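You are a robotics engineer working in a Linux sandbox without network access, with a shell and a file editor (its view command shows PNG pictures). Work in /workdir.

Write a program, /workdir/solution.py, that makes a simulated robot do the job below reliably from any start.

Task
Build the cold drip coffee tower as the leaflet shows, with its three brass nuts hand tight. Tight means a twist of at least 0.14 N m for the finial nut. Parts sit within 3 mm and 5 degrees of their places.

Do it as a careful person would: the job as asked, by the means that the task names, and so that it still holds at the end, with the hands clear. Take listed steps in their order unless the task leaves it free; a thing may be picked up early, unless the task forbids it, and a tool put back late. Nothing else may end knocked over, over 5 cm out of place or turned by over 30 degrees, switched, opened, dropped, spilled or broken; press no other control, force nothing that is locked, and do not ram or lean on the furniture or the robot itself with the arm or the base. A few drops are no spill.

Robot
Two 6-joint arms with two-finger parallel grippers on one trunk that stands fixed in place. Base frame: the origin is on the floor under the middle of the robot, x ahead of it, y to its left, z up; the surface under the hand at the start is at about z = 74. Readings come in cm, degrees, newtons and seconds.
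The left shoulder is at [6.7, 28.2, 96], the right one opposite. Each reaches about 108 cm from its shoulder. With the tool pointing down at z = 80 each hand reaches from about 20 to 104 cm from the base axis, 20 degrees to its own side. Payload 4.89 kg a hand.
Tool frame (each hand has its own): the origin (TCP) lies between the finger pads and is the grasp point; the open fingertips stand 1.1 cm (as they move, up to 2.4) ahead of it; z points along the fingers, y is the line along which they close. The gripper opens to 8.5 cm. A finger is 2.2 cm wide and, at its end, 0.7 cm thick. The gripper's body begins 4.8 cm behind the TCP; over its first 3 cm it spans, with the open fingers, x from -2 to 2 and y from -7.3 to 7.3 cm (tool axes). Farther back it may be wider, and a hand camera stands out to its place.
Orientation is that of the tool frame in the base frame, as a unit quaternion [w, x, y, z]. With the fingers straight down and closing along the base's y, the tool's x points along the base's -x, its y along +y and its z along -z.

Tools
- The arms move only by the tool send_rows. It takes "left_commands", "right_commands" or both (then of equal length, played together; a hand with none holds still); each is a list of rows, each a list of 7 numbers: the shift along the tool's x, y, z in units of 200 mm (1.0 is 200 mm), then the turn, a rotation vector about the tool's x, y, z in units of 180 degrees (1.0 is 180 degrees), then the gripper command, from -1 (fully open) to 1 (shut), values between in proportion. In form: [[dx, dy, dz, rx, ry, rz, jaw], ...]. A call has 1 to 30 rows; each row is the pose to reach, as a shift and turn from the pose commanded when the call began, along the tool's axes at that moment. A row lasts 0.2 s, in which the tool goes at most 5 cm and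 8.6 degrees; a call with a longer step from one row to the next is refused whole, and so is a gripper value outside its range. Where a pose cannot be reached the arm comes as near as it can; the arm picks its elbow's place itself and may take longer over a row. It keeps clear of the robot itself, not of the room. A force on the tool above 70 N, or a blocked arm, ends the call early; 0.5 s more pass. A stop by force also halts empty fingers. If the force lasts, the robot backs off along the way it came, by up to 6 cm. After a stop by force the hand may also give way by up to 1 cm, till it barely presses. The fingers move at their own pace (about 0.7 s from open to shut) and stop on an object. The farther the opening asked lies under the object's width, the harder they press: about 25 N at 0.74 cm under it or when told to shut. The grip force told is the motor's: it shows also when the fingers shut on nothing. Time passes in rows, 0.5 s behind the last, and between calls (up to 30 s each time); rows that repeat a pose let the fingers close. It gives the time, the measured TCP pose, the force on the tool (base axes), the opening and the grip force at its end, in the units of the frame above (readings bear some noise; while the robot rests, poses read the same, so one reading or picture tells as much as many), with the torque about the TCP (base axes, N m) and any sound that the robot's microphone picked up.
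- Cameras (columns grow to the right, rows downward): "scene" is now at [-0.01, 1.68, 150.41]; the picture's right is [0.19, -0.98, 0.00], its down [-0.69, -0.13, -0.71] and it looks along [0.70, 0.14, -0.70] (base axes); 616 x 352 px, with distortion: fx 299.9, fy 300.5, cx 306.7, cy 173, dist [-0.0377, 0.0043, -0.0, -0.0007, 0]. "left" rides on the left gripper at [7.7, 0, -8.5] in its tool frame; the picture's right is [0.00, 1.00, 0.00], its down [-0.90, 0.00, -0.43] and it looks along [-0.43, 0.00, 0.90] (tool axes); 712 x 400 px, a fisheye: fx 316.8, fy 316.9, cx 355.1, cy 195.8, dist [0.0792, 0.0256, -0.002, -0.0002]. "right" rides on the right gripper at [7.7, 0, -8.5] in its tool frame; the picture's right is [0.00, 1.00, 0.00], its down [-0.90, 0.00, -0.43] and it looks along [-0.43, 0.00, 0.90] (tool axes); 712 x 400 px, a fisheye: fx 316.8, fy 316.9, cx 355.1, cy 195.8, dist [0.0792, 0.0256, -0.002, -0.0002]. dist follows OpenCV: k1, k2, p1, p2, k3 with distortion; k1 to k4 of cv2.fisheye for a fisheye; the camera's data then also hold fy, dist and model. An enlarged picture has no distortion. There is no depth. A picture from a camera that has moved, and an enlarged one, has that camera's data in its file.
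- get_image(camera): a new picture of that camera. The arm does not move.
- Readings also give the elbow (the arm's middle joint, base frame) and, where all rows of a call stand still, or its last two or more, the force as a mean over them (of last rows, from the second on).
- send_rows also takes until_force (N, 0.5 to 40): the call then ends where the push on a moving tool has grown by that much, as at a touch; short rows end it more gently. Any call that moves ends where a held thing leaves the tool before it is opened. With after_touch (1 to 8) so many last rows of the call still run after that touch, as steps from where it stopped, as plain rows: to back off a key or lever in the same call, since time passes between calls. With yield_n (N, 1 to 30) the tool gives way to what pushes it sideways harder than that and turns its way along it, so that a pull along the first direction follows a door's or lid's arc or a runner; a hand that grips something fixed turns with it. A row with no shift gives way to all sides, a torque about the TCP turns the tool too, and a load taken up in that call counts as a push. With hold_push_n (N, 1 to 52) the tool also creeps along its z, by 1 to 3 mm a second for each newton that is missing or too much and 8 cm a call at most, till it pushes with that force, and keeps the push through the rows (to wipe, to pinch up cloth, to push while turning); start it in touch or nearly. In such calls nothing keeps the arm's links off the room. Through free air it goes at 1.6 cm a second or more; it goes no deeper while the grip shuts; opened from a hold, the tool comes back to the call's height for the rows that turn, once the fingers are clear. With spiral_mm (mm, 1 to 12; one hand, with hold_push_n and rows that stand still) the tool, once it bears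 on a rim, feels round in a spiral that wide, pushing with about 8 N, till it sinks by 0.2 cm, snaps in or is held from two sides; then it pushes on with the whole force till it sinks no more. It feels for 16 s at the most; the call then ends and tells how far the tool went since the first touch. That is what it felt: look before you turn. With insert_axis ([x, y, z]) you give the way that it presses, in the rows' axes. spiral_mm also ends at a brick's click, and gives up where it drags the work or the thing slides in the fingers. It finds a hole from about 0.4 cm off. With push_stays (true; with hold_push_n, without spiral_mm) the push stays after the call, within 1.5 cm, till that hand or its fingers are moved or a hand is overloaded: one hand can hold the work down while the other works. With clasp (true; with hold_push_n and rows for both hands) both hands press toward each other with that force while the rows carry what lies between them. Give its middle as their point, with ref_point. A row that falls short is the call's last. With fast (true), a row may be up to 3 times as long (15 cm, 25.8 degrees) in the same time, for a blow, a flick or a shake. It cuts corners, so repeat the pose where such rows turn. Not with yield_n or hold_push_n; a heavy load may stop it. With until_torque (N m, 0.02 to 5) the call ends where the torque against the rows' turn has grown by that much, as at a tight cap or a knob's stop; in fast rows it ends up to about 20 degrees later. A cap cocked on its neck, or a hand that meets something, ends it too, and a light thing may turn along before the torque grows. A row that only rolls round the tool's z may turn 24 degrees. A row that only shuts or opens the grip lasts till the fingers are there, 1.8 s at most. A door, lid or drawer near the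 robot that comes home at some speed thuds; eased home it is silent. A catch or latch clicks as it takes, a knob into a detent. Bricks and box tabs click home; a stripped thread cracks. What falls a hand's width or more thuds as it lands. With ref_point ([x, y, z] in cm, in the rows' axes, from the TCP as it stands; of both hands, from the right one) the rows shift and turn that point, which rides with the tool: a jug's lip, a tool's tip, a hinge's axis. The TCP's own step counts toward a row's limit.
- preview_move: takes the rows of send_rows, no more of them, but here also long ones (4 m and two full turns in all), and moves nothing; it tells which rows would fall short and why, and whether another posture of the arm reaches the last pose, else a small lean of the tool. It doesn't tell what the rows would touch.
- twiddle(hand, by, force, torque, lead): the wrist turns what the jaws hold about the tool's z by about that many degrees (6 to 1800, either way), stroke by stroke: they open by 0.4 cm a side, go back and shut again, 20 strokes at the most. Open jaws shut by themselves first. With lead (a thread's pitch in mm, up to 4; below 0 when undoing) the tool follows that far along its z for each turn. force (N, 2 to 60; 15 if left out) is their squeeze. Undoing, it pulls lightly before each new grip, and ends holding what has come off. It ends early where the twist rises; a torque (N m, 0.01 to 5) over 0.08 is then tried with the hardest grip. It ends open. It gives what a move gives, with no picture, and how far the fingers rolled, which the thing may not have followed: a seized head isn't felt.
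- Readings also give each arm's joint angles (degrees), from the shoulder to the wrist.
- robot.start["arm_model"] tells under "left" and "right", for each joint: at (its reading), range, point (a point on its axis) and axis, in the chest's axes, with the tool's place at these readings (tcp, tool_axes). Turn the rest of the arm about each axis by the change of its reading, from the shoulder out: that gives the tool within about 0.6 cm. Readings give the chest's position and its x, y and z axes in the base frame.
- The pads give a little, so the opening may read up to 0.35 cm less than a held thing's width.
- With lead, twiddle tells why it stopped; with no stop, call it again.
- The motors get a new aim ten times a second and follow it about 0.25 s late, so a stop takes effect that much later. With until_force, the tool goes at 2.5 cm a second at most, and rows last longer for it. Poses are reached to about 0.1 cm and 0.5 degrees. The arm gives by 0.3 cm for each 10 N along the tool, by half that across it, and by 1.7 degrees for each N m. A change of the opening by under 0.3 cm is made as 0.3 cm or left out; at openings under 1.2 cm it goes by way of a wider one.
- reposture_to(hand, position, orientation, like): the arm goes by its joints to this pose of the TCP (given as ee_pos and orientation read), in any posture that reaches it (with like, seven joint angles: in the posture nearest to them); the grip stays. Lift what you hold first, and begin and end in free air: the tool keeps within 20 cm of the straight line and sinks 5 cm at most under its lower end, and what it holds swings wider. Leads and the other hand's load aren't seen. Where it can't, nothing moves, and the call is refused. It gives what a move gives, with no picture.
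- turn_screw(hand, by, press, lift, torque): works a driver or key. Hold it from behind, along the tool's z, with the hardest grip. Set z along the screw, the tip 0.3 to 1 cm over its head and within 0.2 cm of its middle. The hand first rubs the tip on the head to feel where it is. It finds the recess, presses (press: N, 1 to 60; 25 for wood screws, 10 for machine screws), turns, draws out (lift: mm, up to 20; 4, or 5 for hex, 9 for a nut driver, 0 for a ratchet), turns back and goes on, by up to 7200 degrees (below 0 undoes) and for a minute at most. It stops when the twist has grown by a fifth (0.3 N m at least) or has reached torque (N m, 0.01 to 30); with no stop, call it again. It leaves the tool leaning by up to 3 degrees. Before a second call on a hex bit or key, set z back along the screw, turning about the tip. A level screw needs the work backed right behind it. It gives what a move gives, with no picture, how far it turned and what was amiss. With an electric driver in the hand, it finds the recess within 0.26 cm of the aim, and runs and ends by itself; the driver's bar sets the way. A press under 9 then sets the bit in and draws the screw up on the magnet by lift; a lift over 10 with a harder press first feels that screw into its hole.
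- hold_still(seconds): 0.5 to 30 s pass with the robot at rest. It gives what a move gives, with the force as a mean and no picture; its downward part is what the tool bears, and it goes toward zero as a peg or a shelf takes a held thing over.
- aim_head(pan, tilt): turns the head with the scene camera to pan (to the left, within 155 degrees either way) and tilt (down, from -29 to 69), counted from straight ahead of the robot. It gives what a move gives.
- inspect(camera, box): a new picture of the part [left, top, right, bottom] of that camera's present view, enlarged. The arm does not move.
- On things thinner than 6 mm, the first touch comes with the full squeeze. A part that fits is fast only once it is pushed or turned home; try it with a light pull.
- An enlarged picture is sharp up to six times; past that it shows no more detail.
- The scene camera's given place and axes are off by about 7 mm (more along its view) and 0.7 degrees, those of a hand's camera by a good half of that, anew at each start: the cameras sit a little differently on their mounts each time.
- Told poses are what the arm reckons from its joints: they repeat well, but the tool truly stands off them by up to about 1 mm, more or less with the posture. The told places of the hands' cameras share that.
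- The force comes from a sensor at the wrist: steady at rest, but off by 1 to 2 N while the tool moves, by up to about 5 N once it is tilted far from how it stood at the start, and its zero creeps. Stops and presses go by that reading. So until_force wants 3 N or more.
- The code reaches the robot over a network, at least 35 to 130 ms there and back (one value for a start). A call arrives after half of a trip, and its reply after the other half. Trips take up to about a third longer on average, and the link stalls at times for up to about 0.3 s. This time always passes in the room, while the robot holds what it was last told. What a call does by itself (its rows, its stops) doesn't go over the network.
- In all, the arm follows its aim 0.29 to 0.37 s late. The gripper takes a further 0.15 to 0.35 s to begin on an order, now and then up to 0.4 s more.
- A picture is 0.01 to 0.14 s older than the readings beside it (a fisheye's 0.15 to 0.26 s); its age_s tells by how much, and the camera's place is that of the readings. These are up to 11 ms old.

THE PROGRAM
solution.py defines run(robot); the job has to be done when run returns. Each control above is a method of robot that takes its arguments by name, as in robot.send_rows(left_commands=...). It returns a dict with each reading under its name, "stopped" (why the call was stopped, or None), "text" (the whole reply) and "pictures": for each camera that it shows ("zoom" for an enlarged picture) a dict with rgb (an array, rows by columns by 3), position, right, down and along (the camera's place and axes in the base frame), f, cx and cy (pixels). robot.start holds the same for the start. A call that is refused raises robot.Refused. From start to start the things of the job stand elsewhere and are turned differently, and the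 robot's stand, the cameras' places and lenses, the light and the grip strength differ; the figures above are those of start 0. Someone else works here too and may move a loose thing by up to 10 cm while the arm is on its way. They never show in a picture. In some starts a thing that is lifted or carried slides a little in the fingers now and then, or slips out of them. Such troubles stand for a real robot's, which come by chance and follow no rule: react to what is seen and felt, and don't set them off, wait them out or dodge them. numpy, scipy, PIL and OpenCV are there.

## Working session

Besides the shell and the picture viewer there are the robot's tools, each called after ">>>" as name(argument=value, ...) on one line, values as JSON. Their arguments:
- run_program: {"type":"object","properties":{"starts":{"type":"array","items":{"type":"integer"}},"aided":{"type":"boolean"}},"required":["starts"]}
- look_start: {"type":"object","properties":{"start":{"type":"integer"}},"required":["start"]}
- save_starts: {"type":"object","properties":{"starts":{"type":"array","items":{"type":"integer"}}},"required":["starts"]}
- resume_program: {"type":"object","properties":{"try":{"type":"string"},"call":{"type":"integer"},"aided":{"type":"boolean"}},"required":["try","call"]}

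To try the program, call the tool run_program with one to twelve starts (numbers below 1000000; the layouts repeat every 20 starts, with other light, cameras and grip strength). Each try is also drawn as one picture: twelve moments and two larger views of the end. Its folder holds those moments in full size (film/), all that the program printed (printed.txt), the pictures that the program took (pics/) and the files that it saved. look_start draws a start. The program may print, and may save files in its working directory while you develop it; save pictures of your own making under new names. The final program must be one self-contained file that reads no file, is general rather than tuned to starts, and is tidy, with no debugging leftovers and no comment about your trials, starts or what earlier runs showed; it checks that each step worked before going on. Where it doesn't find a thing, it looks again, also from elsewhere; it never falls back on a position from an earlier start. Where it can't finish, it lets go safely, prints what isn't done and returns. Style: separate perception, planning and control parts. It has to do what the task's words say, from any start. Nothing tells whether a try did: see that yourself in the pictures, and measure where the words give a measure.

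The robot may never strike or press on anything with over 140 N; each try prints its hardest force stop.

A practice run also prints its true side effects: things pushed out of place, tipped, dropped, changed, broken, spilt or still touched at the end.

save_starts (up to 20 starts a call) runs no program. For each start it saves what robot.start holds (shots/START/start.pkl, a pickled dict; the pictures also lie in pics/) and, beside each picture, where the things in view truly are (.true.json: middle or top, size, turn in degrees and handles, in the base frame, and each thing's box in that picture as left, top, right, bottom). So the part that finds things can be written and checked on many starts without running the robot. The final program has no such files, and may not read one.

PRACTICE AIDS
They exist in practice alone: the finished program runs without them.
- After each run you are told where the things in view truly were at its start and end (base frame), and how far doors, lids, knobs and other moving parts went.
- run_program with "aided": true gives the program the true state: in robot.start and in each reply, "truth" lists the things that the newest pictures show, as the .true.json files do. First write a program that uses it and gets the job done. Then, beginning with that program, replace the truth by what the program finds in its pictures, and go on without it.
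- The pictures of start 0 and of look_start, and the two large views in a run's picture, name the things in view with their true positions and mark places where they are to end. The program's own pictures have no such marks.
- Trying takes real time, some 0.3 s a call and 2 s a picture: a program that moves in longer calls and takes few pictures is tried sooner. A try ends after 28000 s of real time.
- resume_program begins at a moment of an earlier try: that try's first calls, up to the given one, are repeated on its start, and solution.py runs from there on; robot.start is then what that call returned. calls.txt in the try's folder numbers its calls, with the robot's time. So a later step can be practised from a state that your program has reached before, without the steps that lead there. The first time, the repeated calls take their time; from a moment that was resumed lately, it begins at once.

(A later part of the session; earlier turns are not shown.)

```bash
cd /workdir && cat dev/src/50_grasp.py dev/src/55_tow.py
```

```text
# For each kind: its width between the pads, the height of the fingertips on it, the greatest pitch.
GRIPS = {
    "carafe": (5.2, 5.6, 52), "funnel": (5.4, 0.2, 45), "filter holder": (6.0, 1.62, 52),
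    "filter disc": (1.2, 0.55, 45), "barrel": (5.2, 2.8, 52), "spreader": (5.4, 0.35, 45), "nut": (2.2, 0.12, 45),
    "valve": (4.5, 1.9, 52), "water glass": (5.9, 5.5, 52), "lid": (1.6, 1.5, 45),
    "long column": (2.0, 8.0, 30), "studded column": (2.0, 6.2, 30),
}
# For each kind that has tumbled: its width, the height on its axis where it is taken, and the lowest and highest such.
LYING_GRIPS = {
    "carafe": (5.2, 6.6, 6.6, 6.6), "funnel": (5.4, 0.45, 0.45, 0.45), "filter holder": (6.0, 1.55, 1.55, 1.55),
    "filter disc": (5.15, 0.2, 0.2, 0.2), "barrel": (5.2, 3.0, 1.5, 4.3), "spreader": (5.4, 0.15, 0.15, 0.15),
    "nut": (2.2, 1.1, 0.4, 1.1), "valve": (5.0, 1.6, 1.6, 1.6), "water glass": (5.9, 5.5, 4.0, 7.0),
    "lid": (5.9, 1.1, 1.1, 1.1), "long column": (2.0, 7.5, 0.5, 11.3), "studded column": (2.0, 6.0, 0.5, 9.5),
}
PITCHES = (0, 15, -15, 30, -30, 38, -38, 45, -45, 52, -52)
LYING_PITCHES, STEEPEST = (38, 45, 52, 60, 90, 105, 120, 128, 135, 180), 66
SPARE_OPENING, RELEASE_OPENING = 1.4, 0.9


@dataclass
class Grasp:
    """The tool's pose in a part's frame, and what goes with it."""
    tool: np.ndarray
    width: float
    pitch: float
    back_off: float
    slack: float = 0.4
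    spare: float = SPARE_OPENING

    @property
    def gape(self):
        """The opening with which the fingers go in."""
        return self.width + self.spare

    @property
    def squeeze(self):
        """The opening to ask for a firm hold."""
        return self.width - self.slack - 0.7

    def holds(self, width):
        """Whether the fingers' opening fits a hold on the part."""
        return -self.slack < width - self.width < 0.35


@dataclass
class Move:
    """How a hand takes a thing to a seat. The spin is a turn of the thing that doesn't show."""
    thing: Thing
    hand: str
    grasp: Grasp
    spin: np.ndarray
    seat: np.ndarray
    cost: float

    @property
    def taking(self):
        return self.thing.pose @ self.spin @ self.grasp.tool

    def over_seat(self, height):
        return shift(z=height) @ self.seat @ self.grasp.tool


def pinch(frame, width, low, pitch, top):
    """A grasp across the frame's y, with the fingertips at the height low."""
    sine, cosine = abs(math.sin(math.radians(pitch))), math.cos(math.radians(pitch))
    pads = shift(z=low + 0.38 + 0.72 * (sine + cosine)) @ pointing_down(0, pitch)
    tool = pads @ shift(z=1.1 - finger_reach(width))
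    return Grasp(frame @ tool, width, pitch, max(7.0, top - low + 3))


NUT_GRASP = pinch(np.eye(4), *GRIPS["nut"][:2], 0, 0)


def lying_pinch(kind, pitch, along, low=0.15):
    """A grasp on a part that has tumbled: the fingertips go past its axis, but stay so high over the table."""
    width, sine, cosine = LYING_GRIPS[kind][0], abs(math.sin(math.radians(pitch))), math.cos(math.radians(pitch))
    past = min(1.1, (width / 2 - low - 1.1 * abs(cosine)) / max(sine, 0.1))
    return Grasp(shift(z=along) @ pointing_down(0, pitch) @ shift(z=past - finger_reach(width)), width, pitch, 7.0)


def cramped_grasps(thing):
    """Grasps for a part that lies close to other things: anywhere along it, and with the fingers barely open."""
    if not thing.lying:
        return []
    _, _, first, last = LYING_GRIPS[thing.kind]
    alongs = np.linspace(first, last, 1 + math.ceil((last - first) / 2.5))
    lows = (0.15, 1.2) if thing.kind in COLUMNS else (0.15,)
    pitches = [pitch for pitch in (25, 45, 65, 90, 115, 135, 155, 180) if -15 < tilt_of(thing.pose) - pitch < STEEPEST]
    return [replace(lying_pinch(thing.kind, side * pitch, along, low), spare=0.6)
            for along, low, pitch, side in itertools.product(alongs, lows, pitches, (1, -1))]


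def grasps_of(thing, pitches=(-180, 180)):
    kind = thing.kind
    if thing.lying:
        grasps = [lying_pinch(kind, side * pitch, LYING_GRIPS[kind][1]) for pitch in LYING_PITCHES for side in (1, -1)
                  if -15 < tilt_of(thing.pose) - pitch < STEEPEST]
    elif kind == "shelf":
        # One finger goes into the bore and the other outside an edge.
        grasps = [pinch(turn(z=yaw) @ shift(y=(edge + 1.75) / 2) @ turn(z=flip), edge - 1.75, 0.14, pitch, 8)
                  for yaw, edge in ((0, 8.05), (90, 7.2), (180, 4.95), (270, 7.2))
                  for flip in (0, 180) for pitch in (0, 10, -10, 20, -20)]
    else:
        width, low, steepest = GRIPS[kind]
        grasps = [pinch(np.eye(4), width, low, pitch, height_of(kind)) for pitch in PITCHES if abs(pitch) <= steepest]
    return [grasp for grasp in grasps if pitches[0] <= grasp.pitch <= pitches[1]]


def spins_of(kind):
    return turns(2, np.arange(0, 360, 360 if kind == "shelf" else 90 if kind in ANGULAR else 10))


def first_lift(kind):
    """How far a thing has to go straight up: columns stand on pegs."""
    return 2.5 if kind in COLUMNS else 1.2


def hover_height(kind, depth=0.0):
    """How high over its seat a part is looked at, with the fingers clear of it afterwards."""
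    low = GRIPS[kind][1] if kind in GRIPS else 0
    return max(depth + 4.0, height_of(kind) - low + 1.5)


def pick_efforts(room, hand, thing, grasp, spins):
    tools = thing.pose @ spins @ grasp.tool
    way_in = tools[:, None] @ shifts(2, -grasp.back_off * np.array([0, 0.12, 0.3, 0.6, 1]))
    lifted = shift(z=first_lift(thing.kind)) @ tools[:, None]
    askew = 20 * np.abs(tools[:, 2, 1])
    return askew + room.effort(hand, np.concatenate([way_in, lifted], 1), grasp.gape, target=thing)


def place_efforts(room, way, seats, hover):
    tools = seats @ way.grasp.tool
    way_in = shifts(2, hover * np.array([0, 0.15, 0.4, 0.7, 1])) @ tools[:, None]
    askew = 20 * np.abs(tools[:, 2, 1])
    return askew + room.imagined([way.thing]).effort(way.hand, way_in, way.grasp.width + RELEASE_OPENING)


def ways_to_pick(room, thing, grasps):
    """For each hand and grasp that can take a thing, the best spin. The seat is left open."""
    spins = spins_of(thing.kind)
    for grasp, hand in itertools.product(grasps, HANDS):
        costs = pick_efforts(room, hand, thing, grasp, spins)
        if np.isfinite(costs.min()):
            awkward = abs(grasp.pitch) / 7 + 3 * (grasp.pitch > 30) + 10 * (SPARE_OPENING - grasp.spare)
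            yield Move(thing, hand, grasp, spins[costs.argmin()], None, costs.min() + awkward)


def ways_to_snatch(room, nut):
    """For each hand, a way to get a nut out of an awkward place: from any side, however it lies.

    The nut then counts as upright in the fingers, so it is put down with the tool plumb, any way up.
    """
    grasp = replace(pinch(np.eye(4), 2.95, 0.15, 0, 0), slack=0.95)
    tools = np.array([pinch(np.eye(4), grasp.width, low, pitch, 0).tool
                      for low in (0.15, 0.45) for pitch in (0, 30, -30, 45, -45, -60, -70, -78)])
    spins = inverse(nut.pose) @ nut.footing @ combined(spins_of("nut"), tools) @ inverse(grasp.tool)
    for hand in HANDS:
        costs = pick_efforts(room, hand, nut, grasp, spins)
        if np.isfinite(costs.min()):
            yield Move(nut, hand, grasp, spins[costs.argmin()], None, costs.min())


def can_pick(room, thing, pitches=(-180, 180)):
    return next(ways_to_pick(room, thing, grasps_of(thing, pitches)), None) is not None


def can_carry(room, move, hover):
    """Whether a free way leads from where a thing is taken or held to over its seat."""
    load = carry(inverse(move.grasp.tool), Thing(move.thing.kind, np.eye(4)).outline(80))
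    lifted = shift(z=first_lift(move.thing.kind)) @ move.taking
    return room.imagined([move.thing]).route(move.hand, way_out(move, lifted), move.over_seat(hover),
                                             move.grasp.width, load) is not None


def way_out(move, lifted):
    """A nut may lie under a shelf, and has to come out the way that the fingers went in."""
    return lifted @ shift(z=-move.grasp.back_off * np.hypot(*lifted[:2, 2]) * (move.thing.kind == "nut"))


def cheapest(room, moves, hover):
    """The cheapest of some moves that can be carried through, or None."""
    moves = sorted((move for move in moves if np.isfinite(move.cost)), key=lambda move: move.cost)
    return next((move for move in moves[:4] if can_carry(room, move, hover)), None)


def completed(room, way, seat, hover):
    """A way to pick, with the best spin for setting the thing on a seat."""
    seats = seat @ spins_of(way.thing.kind)
    costs = way.cost + place_efforts(room, way, seats, hover)
    return replace(way, seat=seats[costs.argmin()], cost=costs.min())


def fitting_move(room, thing, seat, hover):
    """A move into the tower, with the tool so upright that its camera sees the seat."""
    ways = ways_to_pick(room, thing, grasps_of(thing, (-15, 30)))
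    return cheapest(room, (completed(room, way, seat, hover) for way in ways), hover)


def tightening_hand(room, nut):
    """The hand that is best placed to turn a nut on its stud, with its wrist going round."""
    def effort(hand):
        tool = nut.pose @ NUT_GRASP.tool
        tools = tool @ turns(2, room.arms[hand].angles(tool)[5] + either_way(140, 20))
        return room.effort(hand, np.array([tools, shift(z=4) @ tools]), NUT_GRASP.width + RELEASE_OPENING, nut).sum()

    hand = min(HANDS, key=effort)
    if np.isinf(effort(hand)):
        raise Mishap("no arm can turn the nut")
    return hand


def free_seats(room, thing, tilt, keep_off):
    """Poses in which a thing may be set on bare table at a tilt, the handiest first."""
    table, radius, rest = room.table, radius_of(thing.kind), tilted(thing.kind, tilt)
    yaws, places = Thing(thing.kind, rest).yaws(45), table.points[::6, ::6].reshape(-1, 3)
    seats = combined(shifts(0, places[:, 0]) @ shifts(1, places[:, 1]) @ shift(z=TABLE_Z), yaws) @ rest
    axes = carry(seats, np.linspace(0, height_of(thing.kind), 5 if tilt else 1)[:, None] * UP)
    gaps = np.minimum(table.read(table.inside, axes) - 3, table.read(table.from_clutter, axes))
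    for other in room.things:
        if other is not thing:
            gaps = np.minimum(gaps, other.gaps(axes, level=True) - (3 if other.kind == "foot" else 0))
    for pose in keep_off:
        gaps = np.minimum(gaps, np.linalg.norm(axes - place_of(pose), axis=-1) - radius_of("foot"))
    gaps, middles = gaps.min(1) - radius, axes.mean(1)
    reach = np.array([np.linalg.norm((middles - place_of(arm.base))[:, :2], axis=1) for arm in room.arms.values()])
    costs = (np.maximum(7 - gaps, 0) + 0.15 * np.linalg.norm(middles - place_of(thing.pose), axis=1)
             + np.maximum(reach.min(0) - 84, 0) + 0.15 * np.maximum(reach.max(0) - 88, 0))
    costs[(gaps < 1.5) | (axes[..., 0].max(1) + radius > 97)] = np.inf
    for _ in range(30 * len(yaws)):
        if np.isfinite(costs.min()):
            yield seats[costs.argmin()]
            costs[alike(seats, seats[costs.argmin()], 4)] = np.inf


def is_handy(room, thing):
    return can_pick(room, thing, (0, 0))


def can_be_raised(room, thing):
    """Whether a thing stands, or lies so that the leaning tool can turn it upright or most of the way."""
    return any(can_pick(room, thing, (pitch, pitch)) for pitch in (0, -45, 120))


def halfway_tilts(kind):
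    """The tilts at which a tumbled part may be set down when it can't be stood up at once; the best first."""
    return ((90,) if kind in TALL else (46, 70)) + (180,) * (180 in TUMBLED_TILTS[kind])


def setting_down(room, ways, useful, keep_off=(), tilt=0):
    """One of some ways to pick a thing, completed by a free spot where useful(room, thing) holds; or None."""
    ways = [way for way in ways if abs(abs(way.grasp.pitch) - tilt) < STEEPEST][:10]
    if not ways:
        return None
    thing = ways[0].thing
    hover = hover_height(thing.kind)
    for seat in free_seats(room, thing, tilt, keep_off):
        move = cheapest(room, (completed(room, way, seat, hover) for way in ways), hover)
        if move:
            parked = Thing(thing.kind, landing(thing.kind, move.seat))
            if useful(room.imagined([thing], [parked]), parked):
                return move
    return None


def best_ways(room, thing, grasps):
    return sorted(ways_to_pick(room, thing, grasps), key=lambda way: way.cost)


def parking_move(room, thing, useful=is_handy, keep_off=()):
    """A move to a free spot where useful(room, thing) holds afterwards, or None.

    A tumbled part that can't be stood up at once is first turned part of the way, or laid where there is room.
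    """
    move = setting_down(room, best_ways(room, thing, grasps_of(thing, (-60, 60))), useful, keep_off)
    if move is None and thing.lying:
        ways = best_ways(room, thing, grasps_of(thing) + cramped_grasps(thing))
        move = first_of(setting_down(room, ways, can_be_raised, keep_off, tilt) for tilt in halfway_tilts(thing.kind))
    if move is None and thing.kind == "nut":
        move = setting_down(room, list(ways_to_snatch(room, thing)), is_handy, keep_off)
    return move


def shedding_move(room, move):
    """The move under way, changed so that it ends on a free spot of the table."""
    kind = move.thing.kind
    tilts = (0, *halfway_tilts(kind)) if kind in TUMBLED_TILTS else (0,)
    shed = first_of(setting_down(room, [move], can_pick, tilt=tilt) for tilt in tilts)
    if shed is None:
        raise Mishap(f"there is no free spot for the {kind}")
    return shed


def barring(room, way):
    """The loose parts that keep the arm from picking in this way."""
    others = [part for part in room.loose_parts() if part is not way.thing]
    return [part for part in others if np.isinf(
        pick_efforts(room.imagined(others, [part]), way.hand, way.thing, way.grasp, way.spin[None])[0])]


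def freeing_move(room, thing, useful=is_handy, keep_off=()):
    """A move that parks a thing or, where the arm can't get at it, one of the parts in the way."""
    move = parking_move(room, thing, useful, keep_off)
    if move:
        return move
    bare = room.imagined([part for part in room.loose_parts() if part is not thing])
    ways = ways_to_pick(bare, thing, grasps_of(thing) + cramped_grasps(thing))
    for way in sorted(ways, key=lambda way: len(barring(room, way)) + 0.1 * way.cost)[:24]:
        for part in barring(room, way):
            move = parking_move(room, part, lambda then, parked: is_handy(then, parked)
                                and parked not in barring(then, way), keep_off)
            if move:
                return move
    return None


NUT_HOVER_Z, LEAST_BEND = 107.5, 20
TOW_STEP = 0.5
FOOT_RIM = carry(FOOT_MIDDLE, np.array([(8 * a, 7.3 * b, 0) for a, b in lattice(*[either_way(3, 1) / 3] * 2)
                                        if max(abs(a), abs(b)) == 1]))


@dataclass
class Tow:
    """The foot is drawn by one of its pegs; path holds its poses on the way."""
    post: np.ndarray
    path: np.ndarray
    in_the_way: list

    @property
    def leg(self):
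        """The part of the way that is gone before the next look."""
        return self.path[:11]


def trailing(foot, post, headings, count):
    """The poses of the foot as a peg is drawn straight along each heading: it trails behind the peg."""
    ways = np.c_[np.cos(np.radians(headings)), np.sin(np.radians(headings))]
    pegs, yaws, path = np.tile((foot @ post)[:2, 3], (len(ways), 1)), np.full(len(ways), yaw_of(foot)), []
    lever = place_of(post) - place_of(FOOT_MIDDLE)
    for _ in range(count):
        poses = shifts(0, pegs[:, 0]) @ shifts(1, pegs[:, 1]) @ shift(z=foot[2, 3]) @ turns(2, yaws)
        path.append(poses @ inverse(post))
        arms = poses[:, :2, :3] @ lever
        swing = (arms[:, 0] * ways[:, 1] - arms[:, 1] * ways[:, 0]) / (9.0 ** 2 + lever @ lever)
        pegs, yaws = pegs + TOW_STEP * ways, yaws + np.degrees(swing) * TOW_STEP
    return np.stack(path, 1)


def site_faults(room, feet):
    """For poses of the foot: the least elbow bend that a nut leaves, and how far off the farther arm is."""
    tools = np.zeros(feet.shape[:-2] + (3, 4, 4)) + pointing_down()
    tools[..., :3, 3] = carry(feet, place_of(np.array(POSTS))) * (1, 1, 0) + UP * NUT_HOVER_Z
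    bends = np.max([np.nan_to_num(arm.angles(tools)[..., 2]) for arm in room.arms.values()], 0).min(-1)
    reach = [np.linalg.norm((place_of(feet) - place_of(arm.base))[..., :2], axis=-1) for arm in room.arms.values()]
    return bends, np.max(reach, 0)


def peg_moves(room, foot, post, heading):
    """The hands and grasps that can hold a peg, or the column on it, best first; across the pull they hold best."""
    taken = any(apart(column.pose, foot.pose @ post) < 1 for column in room.of_kind("long column", built_in=True))
    moves, spins = [], post @ spins_of("foot")
    for hand, pitch in itertools.product(HANDS, (0, 15, -15, 30, -30, 45, -45, -55, -65)):
        grasp = pinch(np.eye(4), *((2.0, 3.0) if taken else (1.0, 2.25)), pitch, 8)
        costs = pick_efforts(room, hand, foot, grasp, spins) + abs(pitch) / 10
        costs += 2 * np.abs((foot.pose @ spins)[:, :2, 0] @ heading)
        moves += [Move(foot, hand, grasp, spin, None, cost) for spin, cost in zip(spins, costs) if np.isfinite(cost)]
    return sorted(moves, key=lambda move: move.cost)


def plan_tow(room, foot):
    """The best straight pull that brings the tower's top within reach, or None if none is needed."""
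    bend, reach = site_faults(room, foot.pose)
    if bend > LEAST_BEND and reach < 88:
        return None
    best, best_cost = None, np.inf
    for post in POSTS:
        headings = np.arange(100, 261, 5)
        paths = trailing(foot.pose, post, headings, 90)
        points = carry(paths, FOOT_RIM)
        fixed = room.table.read(room.table.from_clutter, points).min(-1)
        small = {}
        for thing in room.things:
            if thing.kind in SMALL_STOCK:
                gaps = Thing("foot", np.eye(4)).gaps(place_of(inverse(paths) @ thing.pose), level=True)
                gaps = np.minimum.accumulate(gaps - radius_of(thing.kind), 1)
                small[thing] = gaps < min(1.5, 0.7 * gaps[0, 0])
            elif thing is not foot:
                fixed = np.minimum(fixed, thing.gaps(points, level=True).min(-1))
        lengths = np.arange(paths.shape[1]) * TOW_STEP
        allowed = fixed >= np.minimum(0.7 * fixed[0, 0] + 0.04 * lengths, 2)
        allowed &= room.table.read(room.table.inside, points).min(-1) > 1.5
        bends, reaches = site_faults(room, paths)
        lever = (foot.pose @ post - foot.pose @ FOOT_MIDDLE)[:2, 3]
        leading = np.c_[np.cos(np.radians(headings)), np.sin(np.radians(headings))] @ unit(lever)
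        costs = (0.15 * lengths + 1.5 * sum(small.values()) + 0.5 * np.maximum(32 - bends, 0) + 30 * (bends < 22)
                 + 0.5 * np.maximum(reaches - 82, 0) + 0.6 * np.maximum(5 - fixed, 0) + 2 * (1 - leading[:, None]))
        costs[~np.logical_and.accumulate(allowed, 1) | (lengths < 1)] = np.inf
        row, end = np.unravel_index(costs.argmin(), costs.shape)
        if costs[row, end] < best_cost and peg_moves(room, foot, post, unit(lever)):
            best_cost = costs[row, end]
            best = Tow(post, paths[row, :end + 1], [thing for thing in small if small[thing][row, end]])
    if bend > LEAST_BEND and (best is None or len(best.path) < 6):
        return None
    if best is None:
        raise Mishap("there is no free way to draw the foot nearer")
    return best


def with_tower_at(room, pose):
    """The room as it will be once the foot, with all that is built on it, stands in a pose."""
    then = room.imagined(room.tower(), map(replace, room.tower()))
    then.move_tower(pose)
    return then


def drawing_move(room, post, leg):
    """How a hand holds a peg while it draws the foot through the poses of a leg, or None."""
    then = with_tower_at(room, leg[-1])
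    moves = peg_moves(room, room.foot, post, unit((leg[-1] @ post - leg[0] @ post)[:2, 3]))
    return next((move for move in moves
                 if np.isfinite(pick_efforts(then, move.hand, then.foot, move.grasp, move.spin[None])[0])), None)


def is_free_leg(room, leg):
    """Whether the foot stays on the bare table and pushes nothing as it goes through some poses."""
    points, table = carry(leg, FOOT_RIM), room.table
    gaps = [table.read(table.from_clutter, points).min(1), table.read(table.inside, points).min(1)]
    gaps += [Thing("foot", np.eye(4)).gaps(carry(inverse(leg), thing.outline()), level=True).min(1)
             for thing in room.things if not thing.built_in]
    return all(gap.min() > min(gap[0] - 0.1, 1.0) for gap in gaps)


def shunting_move(room, part):
    """A move and its leg that draw the tower aside from a part which no arm can get at, or None."""
    foot = room.foot.pose
    for count, swerve, post in itertools.product((9, 15, 21), (0, 25, -25, 50, -50, 75, -75), POSTS):
        x, y, _ = place_of(foot @ post - foot @ FOOT_MIDDLE)
        leg = trailing(foot, post, [math.degrees(math.atan2(y, x)) + swerve], count)[0]
        if is_free_leg(room, leg) and site_faults(room, leg[-1])[0] > LEAST_BEND:
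            move = drawing_move(room, post, leg)
            if move and parking_move(with_tower_at(room, leg[-1]), part):
                return move, leg
    return None
```

```bash
cd /workdir && cat dev/src/60_hand.py dev/src/65_scout.py
```

```text
# ======================================================================================
# Control
# ======================================================================================

ROW_UNITS = np.repeat([20.0, 180.0], 3)
ROWS_A_CALL = 30
TOUCH = 4.0


def paced(tools, stride):
    """Poses for rows along a way: they start and end softly and shift by the stride at most."""
    steps = np.array([step_values(inverse(a) @ b) for a, b in zip(tools, tools[1:])])
    lengths = np.maximum(np.linalg.norm(steps[:, :3], axis=1) / stride, np.linalg.norm(steps[:, 3:], axis=1) / 7)
    marks = np.r_[0, np.cumsum(lengths + 1e-6)]
    if marks[-1] < 0.01:
        return [tools[-1]]
    pace = np.arange(1, math.ceil(marks[-1]) + 4)
    pace = np.minimum(np.minimum(pace, pace[::-1]), 4)
    places = np.interp(np.cumsum(pace) / pace.sum() * marks[-1], marks, np.arange(len(tools)))
    firsts = np.minimum(places.astype(int), len(tools) - 2)
    return [between(tools[first], tools[first + 1], place - first) for first, place in zip(firsts, places)]


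class Hand:
    """One arm's moves, its gripper and its camera.

    While the hand holds a thing, move is the move under way and hold is the thing's pose in the tool's frame.
    """

    def __init__(self, robot, name):
        self.robot, self.name, self.reply = robot, name, robot.start
        self.opening, self.move, self.hold = WIDE_OPEN, None, None
        self.lens, self.mount = robot.start["pictures"][name], np.eye(4)
        self.camera = inverse(self.tool) @ camera_pose(self.lens)

    def reading(self, what):
        return np.array(self.reply[f"{self.name}_{what}"], float)

    @property
    def tool(self):
        pose = shift(*self.reading("ee_pos"))
        pose[:3, :3] = Rotation.from_quat(np.roll(self.reading("orientation"), -1)).as_matrix()
        return pose

    @property
    def width(self):
        return float(self.reading("width"))

    def send(self, tools, **options):
        """Plays a row for each tool pose; returns why that was stopped, or None."""
        jaw, origin = float(np.clip(1 - 2 * self.opening / WIDE_OPEN, -1, 1)), self.tool
        for first in range(0, len(tools), ROWS_A_CALL):
            some = tools[first:first + ROWS_A_CALL]
            rows = [[*map(float, step_values(inverse(origin) @ tool) / ROW_UNITS), jaw] for tool in some]
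            self.reply, origin = self.robot.send_rows(**{f"{self.name}_commands": rows}, **options), some[-1]
            if self.reply["stopped"]:
                break
        if self.move:
            self.check_hold()
        return self.reply["stopped"]

    def check_hold(self):
        """Lets the held thing's pose ride along, and raises a setback if it has slipped out."""
        thing, grasp = self.move.thing, self.move.grasp
        thing.pose = self.tool @ self.hold
        if self.width < grasp.width - grasp.slack - 0.2:
            self.move = None
            raise Setback(f"the {thing.kind} slipped out of the fingers", thing)

    def follow(self, legs, stride):
        """Goes through free air along legs of tool poses, and comes to rest."""
        tools = [tool for leg in legs for tool in paced(leg, stride)]
        stop = self.send(tools + tools[-1:] * 2)
        if stop and self.move:
            self.send([self.tool] * 3)
        if stop:
            raise Setback(stop)

    def glide(self, *goals, stride=1.5):
        """Goes straight to one goal after the other."""
        self.follow(list(zip((self.tool, *goals), goals)), stride)

    def feel(self, goal, stride):
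        """Goes straight toward a goal, but no farther than to a touch; returns why it stopped."""
        count = math.ceil(max(np.linalg.norm(place_of(goal - self.tool)) / stride, 1))
        return self.send([between(self.tool, goal, share) for share in np.linspace(0, 1, count + 1)[1:]] + [goal],
                         until_force=TOUCH)

    def roll(self, angles, **options):
        """Turns the tool about its axis through these angles, clockwise for a nut; returns why it stopped."""
        return self.send(self.tool @ turns(2, np.array(angles, float)), **options)

    def twist(self, torque):
        """Gives a nut a short turn and opens; tells whether the twist rose to the torque."""
        self.reply = self.robot.twiddle(hand=self.name, by=90, lead=10 * THREAD_PITCH, torque=torque)
        self.opening = self.width
        return "torque" in (self.reply["stopped"] or "")

    def grip(self, opening):
        self.opening = min(opening, WIDE_OPEN)
        self.send([self.tool])

    def zoom(self, box):
        picture = self.robot.inspect(camera=self.name, box=[int(side) for side in box])["pictures"]["zoom"]
        return View(picture, self.tool, self.width, self.mount)

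    def look(self, points):
        """An enlarged picture that takes in these points."""
        lens = self.lens
        x, y, z = carry(inverse(self.tool @ self.mount @ self.camera), points).T
        angle = np.arctan2(np.hypot(x, y), z)
        bent = angle * np.polyval([*lens["dist"][::-1], 1], angle ** 2)
        pixels = lens["f"] * bent[:, None] * unit(np.c_[x, y]) + (lens["cx"], lens["cy"])
        size = np.array(lens["rgb"].shape[1::-1])
        low, high = np.clip(pixels.min(0) - 8, 0, size - 20), np.clip(pixels.max(0) + 8, 20, size)
        return self.zoom([*low, *high])


class Hands:
    """Both hands, and their ways through the room. One works while the other waits at home."""

    def __init__(self, robot, room):
        self.named, self.room = {name: Hand(robot, name) for name in HANDS}, room

    def __iter__(self):
        return iter(self.named.values())

    def travel(self, hand, goal):
        """Takes a hand, and the thing that it holds, to a pose."""
        if not self.room.things:
            legs = [self.room.arms[hand.name].sweep(hand.tool, goal)]
        elif hand.move:
            held = hand.move.thing
            legs = self.room.imagined([held]).route(hand.name, hand.tool, goal, hand.width,
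                                                    carry(inverse(hand.tool), held.outline(80)))
        else:
            legs = self.room.route(hand.name, hand.tool, goal, max(hand.opening, hand.width))
        if legs is None:
            raise Setback(f"the {hand.name} arm finds no free way")
        hand.follow(legs, 4.0)

    def send_home(self, hand):
        if apart(hand.tool, HOMES[hand.name]) > 2:
            self.travel(hand, HOMES[hand.name])

    def turn_to(self, name):
        """The hand of this name, with the other one out of its way."""
        self.send_home(self.named[HANDS[name == "left"]])
        return self.named[name]

    def reach(self, name, goal):
        hand = self.turn_to(name)
        self.travel(hand, goal)
        return hand


# Each station is a hand, the y of its camera and its yaw.
SURVEYS = (
    (("left", 58, -90), ("left", 42, 90), ("left", 22, 90),
     ("right", 0, -90), ("right", -20, -90), ("right", -38, 90)),
    (("right", -46, -90), ("right", -28, 90), ("right", -8, 90),
     ("left", 12, -90), ("left", 32, -90), ("left", 52, 90)),
)
# The share of a thing's edges that a close picture has to show: the foot is dark and the glass is faint.
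SEEN, CLEARLY_SEEN, GLIMPSED = 0.48, 0.8, 0.22
# From above, these look much the same any way up.
EASILY_MISTAKEN = ("nut", "funnel", "filter holder", "filter disc", "spreader", "valve", "lid")
FAINTLY_SEEN = {"foot": GLIMPSED, "water glass": 0.3}


class Scout:
    """Takes the hands' cameras round, and keeps the model of the room true to what they show."""

    def __init__(self, hands, room):
        self.hands, self.room = hands, room

    def post(self, name, tool):
        """Brings a hand to a pose, with its fingers out of the picture."""
        hand = self.hands.reach(name, tool)
        hand.grip(WIDE_OPEN)
        return hand

    def survey(self, stations):
        """Pictures of the whole table, each with the hand that took it."""
        pictures = []
        for name, y, yaw in stations:
            tool = shift(83, y, 116) @ pointing_down(yaw, -12) @ shift(*-CAMERA_PLACE)
            if not self.room.things or self.room.is_free(name, tool):
                hand = self.post(name, tool)
                pictures.append((hand, hand.zoom([155, 0, 555, 240])))
        return pictures

    def calibrate(self, foot):
        """Finds how each camera sits on its mount, from views of the foot; tells whether that worked."""
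        for name in HANDS[::-1]:
            near, far = (self.room.outlooks(name, carry(foot.pose, 2 * UP[None]), distance) for distance in (28, 42))
            tools = diverse(near, 3) + diverse(far[::-1], 2)
            views = [self.hands.reach(name, tool).look(foot.outline()) for tool in tools]
            mount, seen = camera_mount(views, foot, (1.5, 1.0, 0.6, 0.4, 0.25, 0.15, 0.1, 0.07))
            if seen.score < 0.45:
                return False
            self.hands.named[name].mount, foot.pose = mount, seen.pose
        return True

    def take_stock(self):
        """Finds every part, looking again from elsewhere while one is missing."""
        pictures, calibrated, missing = [], False, ["foot"]
        for stations in SURVEYS * 2:
            pictures = (pictures if calibrated else []) + self.survey(stations)
            views = [view for _, view in pictures]
            if not calibrated:
                large = large_things(views, slack=0.9)
                self.room.furnish(large, TableMap(views, large))
                calibrated = any(self.calibrate(foot) for foot in self.room.of_kind("foot"))
            if calibrated:
                for hand, view in pictures:
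                    view.remount(hand.mount)
                things = large_things(views)
                things += small_things(views, things)
                self.room.furnish(things, TableMap(views, things))
                missing = Counter(LARGE_STOCK + SMALL_STOCK) - Counter(thing.kind for thing in things)
                if not missing:
                    return
        raise Mishap("can't find the " + " and the ".join(missing))

    def screens_round(self, thing):
        return screens_of(other for other in self.room.things
                          if other is not thing and apart(other.pose, thing.pose) < 14)

    def confirm(self, view, thing, within):
        """Whether a picture shows a thing near its pose; if so, notes where exactly it stands."""
        screens = self.screens_round(thing)
        seen = standing(view, thing, within, screens)
        if thing.kind in EASILY_MISTAKEN and not thing.built_in and seen.score < CLEARLY_SEEN:
            other = tumbled(view, thing, screens)
            seen = other if other.score > seen.score + 0.08 else seen
        found = seen.score > FAINTLY_SEEN.get(thing.kind, SEEN)
        if found:
            thing.pose = seen.pose
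        return found

    def views_round(self, name, points, distance, count, screens=NO_SCREENS):
        """Pictures of some points by one hand, from one side after another."""
        for tool in diverse(self.room.outlooks(name, points, distance, screens), count):
            yield self.post(name, tool).look(points)

    def nearer_first(self, pose):
        return sorted(HANDS, key=lambda name: apart(self.room.arms[name].base, pose))

    def close_ups(self, thing, count):
        """Pictures of a thing from near by, or from farther off where the hands have no room."""
        screens, rounds = self.screens_round(thing), itertools.product((24, 36), self.nearer_first(thing.pose))
        views = (view for distance, name in rounds
                 for view in self.views_round(name, thing.outline(), distance, 2, screens))
        return itertools.islice(views, count)

    def confirm_from_elsewhere(self, thing, within, count=4):
        return any(self.confirm(view, thing, within) for view in self.close_ups(thing, count))

    def searches(self, last, perches):
        """Rounds of pictures, each with its area: under a last known pose, round the foot, and the whole table."""
        feet = [thing.pose for thing in self.room.things if thing.kind == "foot"]
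        spots = [(np.r_[last[:2, 3], perch[2, 3]], 13, 32) for perch in perches[:1]]
        for place, radius, distance in spots + [(np.r_[pose[:2, 3], TABLE_Z], 20, 40) for pose in (last, *feet)]:
            views = []
            for name in self.nearer_first(shift(*place)):
                views += self.views_round(name, place + ring(radius, 0), distance, 3)
                yield views, (place[:2] - 22, place[:2] + 22)
        for stations in SURVEYS:
            yield [view for _, view in self.survey(stations)], WORK_AREA

    def find_again(self, thing, perches):
        """Looks for a thing that was moved or has fallen, and checks each likely place from near by."""
        others = [other for other in self.room.things if other is not thing]
        self.room.things, checked = others, []
        for views, area in self.searches(thing.pose, perches):
            likely = (guess for guess in strayed(views, thing.kind, others, self.room.table, area, perches)
                      if not any(alike(guess.pose, pose, 0.4, 6) for pose in checked))
            for guess in itertools.islice(likely, 3):
                checked.append(guess.pose)
                thing.pose, thing.leans, self.room.things = guess.pose, guess.leans, others + [thing]
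                if self.confirm_from_elsewhere(thing, 1.0, 2) and not is_known(thing, others):
                    self.room.table.revise(views, others, thing)
                    self.room.extend_to(thing)
                    return
                self.room.things = others
        raise Mishap(f"the {thing.kind} can't be found")
```

```bash
cd /workdir && cat dev/src/68_handle.py dev/src/70_job.py
```

```text
PECKS = np.r_[ring(0.11, 0, 6), ring(0.21, 0, 10)]
NUT_PRESS, NUT_SEATED, NUT_TORQUE = 10.0, 0.1, 0.2
HALF_STROKE, LEAST_RUN, LAST_TURN, MOST_RUN = 130, 1300, 1950, 3600


class Fitter:
    """Carries out moves, and checks each by touch and by sight."""

    def __init__(self, hands, scout, room):
        self.hands, self.scout, self.room, self.runs = hands, scout, room, Counter()

    def expect(self, view, thing, *withins):
        if not any(self.scout.confirm(view, thing, within) for within in withins):
            raise Setback(f"the {thing.kind} isn't where it should be", thing)

    def take(self, move):
        """Closes the fingers on a thing."""
        hand, thing, grasp, planned = self.hands.turn_to(move.hand), move.thing, move.grasp, move.taking
        hand.opening = min(grasp.gape, WIDE_OPEN)
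        self.room.failures.append(planned)
        self.hands.travel(hand, planned @ shift(z=-grasp.back_off))
        self.expect(hand.look(thing.outline()), thing, 1.0)
        if angle_between(planned, move.taking) > 10:
            raise Setback(f"the {thing.kind} lies otherwise than it seemed")
        hand.glide(move.taking @ shift(z=-grasp.back_off))
        hand.feel(move.taking, 0.4)
        there = np.linalg.norm(place_of(move.taking - hand.tool)) < 0.4
        if there:
            hand.grip(grasp.squeeze)
        if not there or not grasp.holds(hand.width):
            self.withdraw(hand, grasp)
            raise Setback(f"the fingers didn't get hold of the {thing.kind}", thing)
        self.room.failures.pop()
        return hand

    def withdraw(self, hand, grasp):
        """Backs off from a thing; fingers that have shut on nothing stay so, since it may lie right behind one."""
        if hand.width > grasp.squeeze + 0.15:
            hand.grip(grasp.gape)
        hand.glide(hand.tool @ shift(z=-grasp.back_off))

    def lift(self, move):
        hand, thing = self.take(move), move.thing
        if thing.kind == "shelf" and thing.pose[2, 3] > TABLE_Z + 0.4:
            self.room.table.add_clutter(thing, self.room.things)
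        hand.move, hand.hold, move.spin, thing.leans = move, inverse(move.grasp.tool), np.eye(4), False
        lifted = shift(z=first_lift(thing.kind)) @ hand.tool
        hand.glide(lifted, way_out(move, lifted), stride=0.8)
        return hand

    def check_grip(self, hand, view):
        """Notes how the held thing really sits in the fingers."""
        seen = in_the_fingers(view, hand.move.thing.kind, inverse(hand.move.grasp.tool))
        if seen.score > GLIMPSED:
            hand.hold = inverse(view.tool) @ seen.pose

    def touch_down(self, hand, seat):
        """Lowers the held thing till it bears; returns how high over its seat that was."""
        hand.feel(shift(z=-2) @ seat @ inverse(hand.hold), 0.15)
        return (hand.move.thing.pose - seat)[2, 3]

    def lower(self, hand, seat, depth):
        """Brings the held thing just over the rim of its seat, and from there to a touch."""
        goal = seat @ inverse(hand.hold)
        hand.glide(shift(z=depth + 2.0) @ goal)
        if hand.feel(shift(z=depth + 0.6) @ goal, 0.3):
            return (hand.move.thing.pose - seat)[2, 3]
        hand.glide(shift(z=depth + 0.45) @ goal)
        return self.touch_down(hand, seat)

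    def peck(self, hand, seat, proud):
        """Lifts a thing that bears on a rim, and lowers it anew toward a seat."""
        hand.glide(shift(z=0.5) @ hand.tool, shift(z=proud + 0.5) @ seat @ inverse(hand.hold), stride=0.5)
        return self.touch_down(hand, seat)

    def let_go(self, hand, grasp, hover):
        hand.move = None
        hand.grip(grasp.width + RELEASE_OPENING)
        hand.glide(shift(z=hover) @ hand.tool, stride=1.0)

    def set_down(self, hand, move):
        """Sets the held thing on the table."""
        thing, hover = move.thing, hover_height(move.thing.kind)
        self.hands.travel(hand, move.over_seat(hover))
        self.check_grip(hand, hand.look(thing.outline()))
        if self.lower(hand, move.seat, 0) > 1.0:
            self.room.table.add_clutter(Thing(thing.kind, move.seat))
            hand.glide(move.over_seat(hover))
            raise Setback(f"something lies where the {thing.kind} was to stand")
        thing.pose = landing(thing.kind, move.seat)
        self.let_go(hand, move.grasp, hover)
        self.expect(hand.look(thing.outline()), thing, 1.0)

    def park(self, move):
        self.set_down(self.lift(move), move)

    def draw(self, move, leg):
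        """Draws the foot along by a peg or a column, and sees how far it came."""
        hand, foot = self.take(move), move.thing
        hand.send([pose @ move.spin @ move.grasp.tool for pose in leg])
        self.room.move_tower(leg[-1])
        self.withdraw(hand, move.grasp)
        view, screens = hand.look(foot.outline()), self.scout.screens_round(foot)
        self.room.move_tower(best_first(standing(view, Thing("foot", pose), 1.2, screens) for pose in leg[::-3])[0].pose)
        self.expect(view, foot, 0.3)

    def insert(self, hand, move, stage, spin):
        """Brings the held part onto its seat, looking anew before each try; returns the seat."""
        thing, base, home = move.thing, base_of(self.room, stage), min(0.45, 0.55 * stage.depth)
        for yaw, pecks in ((0, 6), (0.5, 16), (-0.5, 16)):
            self.hands.travel(hand, move.over_seat(stage.hover))
            view = hand.look(thing.outline() if thing.kind == "shelf" else np.r_[thing.outline(), base.outline()])
            self.check_grip(hand, view)
            if thing.kind != "shelf" and (hand.hold @ move.grasp.tool)[2, 3] > 0.35 * height_of(thing.kind):
                raise Setback(f"the {thing.kind} has slid too far down in the fingers")
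            if thing.kind != "shelf":
                self.expect(view, base, 0.3, 1.2)
            seat = seat_of(self.room, stage) @ spin
            proud = self.lower(hand, seat @ turn(z=yaw), stage.depth)
            for offset in PECKS[:pecks]:
                if home < proud < stage.depth + 0.5:
                    proud = self.peck(hand, shift(*offset) @ seat @ turn(z=yaw), proud)
            if -0.9 < proud <= home:
                return seat
            hand.glide(shift(z=stage.hover - proud) @ hand.tool, stride=0.5)
        self.room.failures.append(move.over_seat(0))
        raise Setback(f"the {thing.kind} doesn't go home")

    def check_seated(self, hand, thing):
        """Makes sure by sight that a part has stayed where it was let go."""
        seat, thing.built_in = thing.pose, thing.kind != "shelf"
        for view in itertools.chain([hand.look(thing.outline())], self.scout.close_ups(thing, 3)):
            thing.pose = seat
            if self.scout.confirm(view, thing, 0.3) and is_seated(thing, seat):
                thing.pose, thing.built_in = shift(z=(seat - thing.pose)[2, 3]) @ level(thing.pose), True
                return
        thing.built_in = False
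        raise Setback(f"the {thing.kind} isn't on its seat", thing if thing.pose is seat else None)

    def fit(self, move, stage):
        """Builds a part into the tower."""
        thing, base, spin = move.thing, base_of(self.room, stage), inverse(seat_of(self.room, stage)) @ move.seat
        if thing.kind == "shelf" and apart(thing.pose, base.pose) > 5:
            # A held shelf hides what it is set on, so that is measured first.
            view = self.hands.reach(move.hand, move.over_seat(stage.hover)).look(base.outline())
            self.expect(view, base, 0.3, 1.2)
        hand = self.lift(move)
        thing.pose, self.runs[thing] = self.insert(hand, move, stage, spin), 0
        self.let_go(hand, move.grasp, stage.hover)
        self.check_seated(hand, thing)

    def wound_back(self, hand, nut, height):
        """The tool's pose so high over a hold on a nut, with a whole stroke of the wrist ahead of it."""
        tool = shift(z=height) @ nut.pose @ NUT_GRASP.tool
        return tool @ turn(z=self.room.arms[hand.name].angles(tool)[5] - HALF_STROKE)

    def see_on_stud(self, nut, views):
        """Whether one of some pictures shows a nut on its stud, as far down as it has been turned."""
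        sunk = shift(z=-min(THREAD_PITCH * self.runs[nut] / 360, THREAD_RUN))
        nut.pose = sunk @ nut.pose
        seen = any(self.scout.confirm(view, nut, 0.8) for view in views)
        nut.pose = inverse(sunk) @ nut.pose
        return seen

    def regrip(self, hand, nut, height):
        """Lets go of a nut on its stud, winds the wrist back, and grips anew."""
        hand.grip(NUT_GRASP.width + RELEASE_OPENING)
        # A press may slide the fingers down to the shelf, which they mustn't drag round.
        back = self.room.arms[hand.name].angles(hand.tool)[5] - HALF_STROKE
        hand.send(shift(z=0.6) @ hand.tool @ turns(2, np.r_[0, np.linspace(0, back, 15)]))
        hand.feel(self.wound_back(hand, nut, height), 0.4)
        hand.grip(NUT_GRASP.squeeze)
        if not NUT_GRASP.holds(hand.width):
            self.withdraw(hand, NUT_GRASP)
            nut.built_in = self.see_on_stud(nut, self.scout.close_ups(nut, 3))
            raise Setback("the fingers missed the nut", None if nut.built_in else nut)

    def stroke(self, hand, nut):
        """Turns a nut on, with a press that keeps its column from turning along; tells whether it seated."""
        arm, pace = self.room.arms[hand.name], 10 if self.runs[nut] < LAST_TURN else 6
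        first = arm.angles(hand.tool)[5]
        # Unpressed, the column follows the nut: it is taken to the front of its play, and from there back to square.
        hand.roll([7, 14, 14, 14, 9])
        angles = np.arange(ROWS_A_CALL - 4) * pace
        stop = hand.roll([0, 0, 0, *angles], hold_push_n=NUT_PRESS, until_torque=NUT_SEATED)
        self.runs[nut] += max(first - arm.angles(hand.tool)[5], 60)
        return bool(stop)

    def tighten(self, nut):
        """Screws down a nut that sits on its stud; it has to come tight after its full run of thread."""
        hand = self.hands.turn_to(tightening_hand(self.room, nut))
        hand.opening = NUT_GRASP.gape
        self.hands.travel(hand, self.wound_back(hand, nut, 4))
        self.see_on_stud(nut, [hand.look(nut.outline())])
        hand.glide(self.wound_back(hand, nut, 3))
        resists = False
        while not resists and self.runs[nut] < MOST_RUN:
            self.regrip(hand, nut, 0.05)
            if self.stroke(hand, nut):
                self.regrip(hand, nut, 0.15 - THREAD_RUN)
                resists = hand.twist(NUT_TORQUE)
        self.let_go(hand, NUT_GRASP, 5)
        if not resists or self.runs[nut] < LEAST_RUN:
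            raise Mishap("a nut doesn't run down its thread")
        nut.pose, nut.tight = shift(z=-THREAD_RUN) @ nut.pose, True


# ======================================================================================
# The job
# ======================================================================================

MOST_REPEATS = 6


class Job:
    """Works through the leaflet, and plans anew after each setback."""

    def __init__(self, robot):
        self.room = Room({name: Arm(robot.start, name) for name in HANDS})
        self.hands = Hands(robot, self.room)
        self.scout = Scout(self.hands, self.room)
        self.fitter = Fitter(self.hands, self.scout, self.room)
        self.stage_of, self.lost = {}, []

    @property
    def stages(self):
        """The stages that are left."""
        done = [stage for thing, stage in self.stage_of.items()
                if thing.built_in and (thing.tight or thing.kind != "nut")]
        return [stage for stage in LEAFLET if stage not in done]

    def shed(self):
        """Stands whatever is held on the table."""
        for hand in self.hands:
            if hand.move:
                self.fitter.set_down(hand, shedding_move(self.room, hand.move))

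    def seek(self, thing):
        if thing.kind == "foot" and self.stages == LEAFLET:
            thing.built_in = False
        if thing.built_in:
            if not self.scout.confirm_from_elsewhere(thing, 2.0):
                raise Mishap(f"the tower's {thing.kind} can't be found")
            return
        self.scout.find_again(thing, perches_under(self.room, self.stages, thing))
        stage = stud_under(self.room, self.stages, thing)
        if stage:
            # A nut that has dropped squarely onto its stud stays there: a pull on it would lift its column.
            thing.pose, thing.leans, thing.built_in = seat_of(self.room, stage), False, True
            self.stage_of[thing] = stage

    def site_foot(self):
        """One step toward having the foot where the arms reach the tower's top."""
        tow = plan_tow(self.room, self.room.foot)
        if tow is None:
            self.room.foot.built_in = True
            return
        if tow.in_the_way:
            move = first_of(freeing_move(self.room, part, keep_off=tow.path) for part in tow.in_the_way)
        else:
            move = drawing_move(self.room, tow.post, tow.leg)
        if move is None:
            raise Mishap("no arm can draw the foot nearer")
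        if tow.in_the_way:
            self.fitter.park(move)
        else:
            self.fitter.draw(move, tow.leg)

    def work_on_stage(self):
        """Fits the next part, or makes that possible."""
        move, stage = next_move(self.room, self.stages)
        if stage:
            self.stage_of[move.thing] = stage
            self.fitter.fit(move, stage)
        elif move:
            self.fitter.park(move)
        else:
            part = self.room.of_kind(self.stages[0].kind)[0]
            shunt = shunting_move(self.room, part)
            if shunt:
                self.fitter.draw(*shunt)
            raise Setback(f"no arm found a way to fit the {part.kind}", part)

    def advance(self):
        self.shed()
        slack = [nut for nut in self.room.of_kind("nut", built_in=True) if not nut.tight]
        if self.lost:
            self.seek(self.lost[0])
            del self.lost[0]
        elif not self.room.foot.built_in:
            self.site_foot()
        elif slack:
            self.fitter.tighten(slack[0])
        else:
            self.work_on_stage()

    def build(self):
        self.scout.take_stock()
        setbacks = Counter()
        while self.stages:
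            try:
                self.advance()
            except Setback as setback:
                print("Setback:", setback)
                setbacks[str(setback)] += 1
                if setbacks[str(setback)] > MOST_REPEATS:
                    raise Mishap("the same setback comes again and again") from setback
                if setback.thing and setback.thing not in self.lost:
                    self.lost.append(setback.thing)

    def leave(self):
        """Lets go of everything and takes the hands clear."""
        self.shed()
        for hand in self.hands:
            if hand.opening < hand.width - 0.3:
                hand.grip(hand.width + RELEASE_OPENING)
            self.hands.send_home(hand)


def run(robot):
    job = Job(robot)
    for part in (job.build, job.leave):
        try:
            part()
        except (Mishap, Setback, robot.Refused) as trouble:
            print("Stopped:", trouble)
    if job.stages:
        print("Not done:", ", ".join(stage.kind for stage in job.stages))
    else:
        print("The tower stands, with its three nuts tight.")
```

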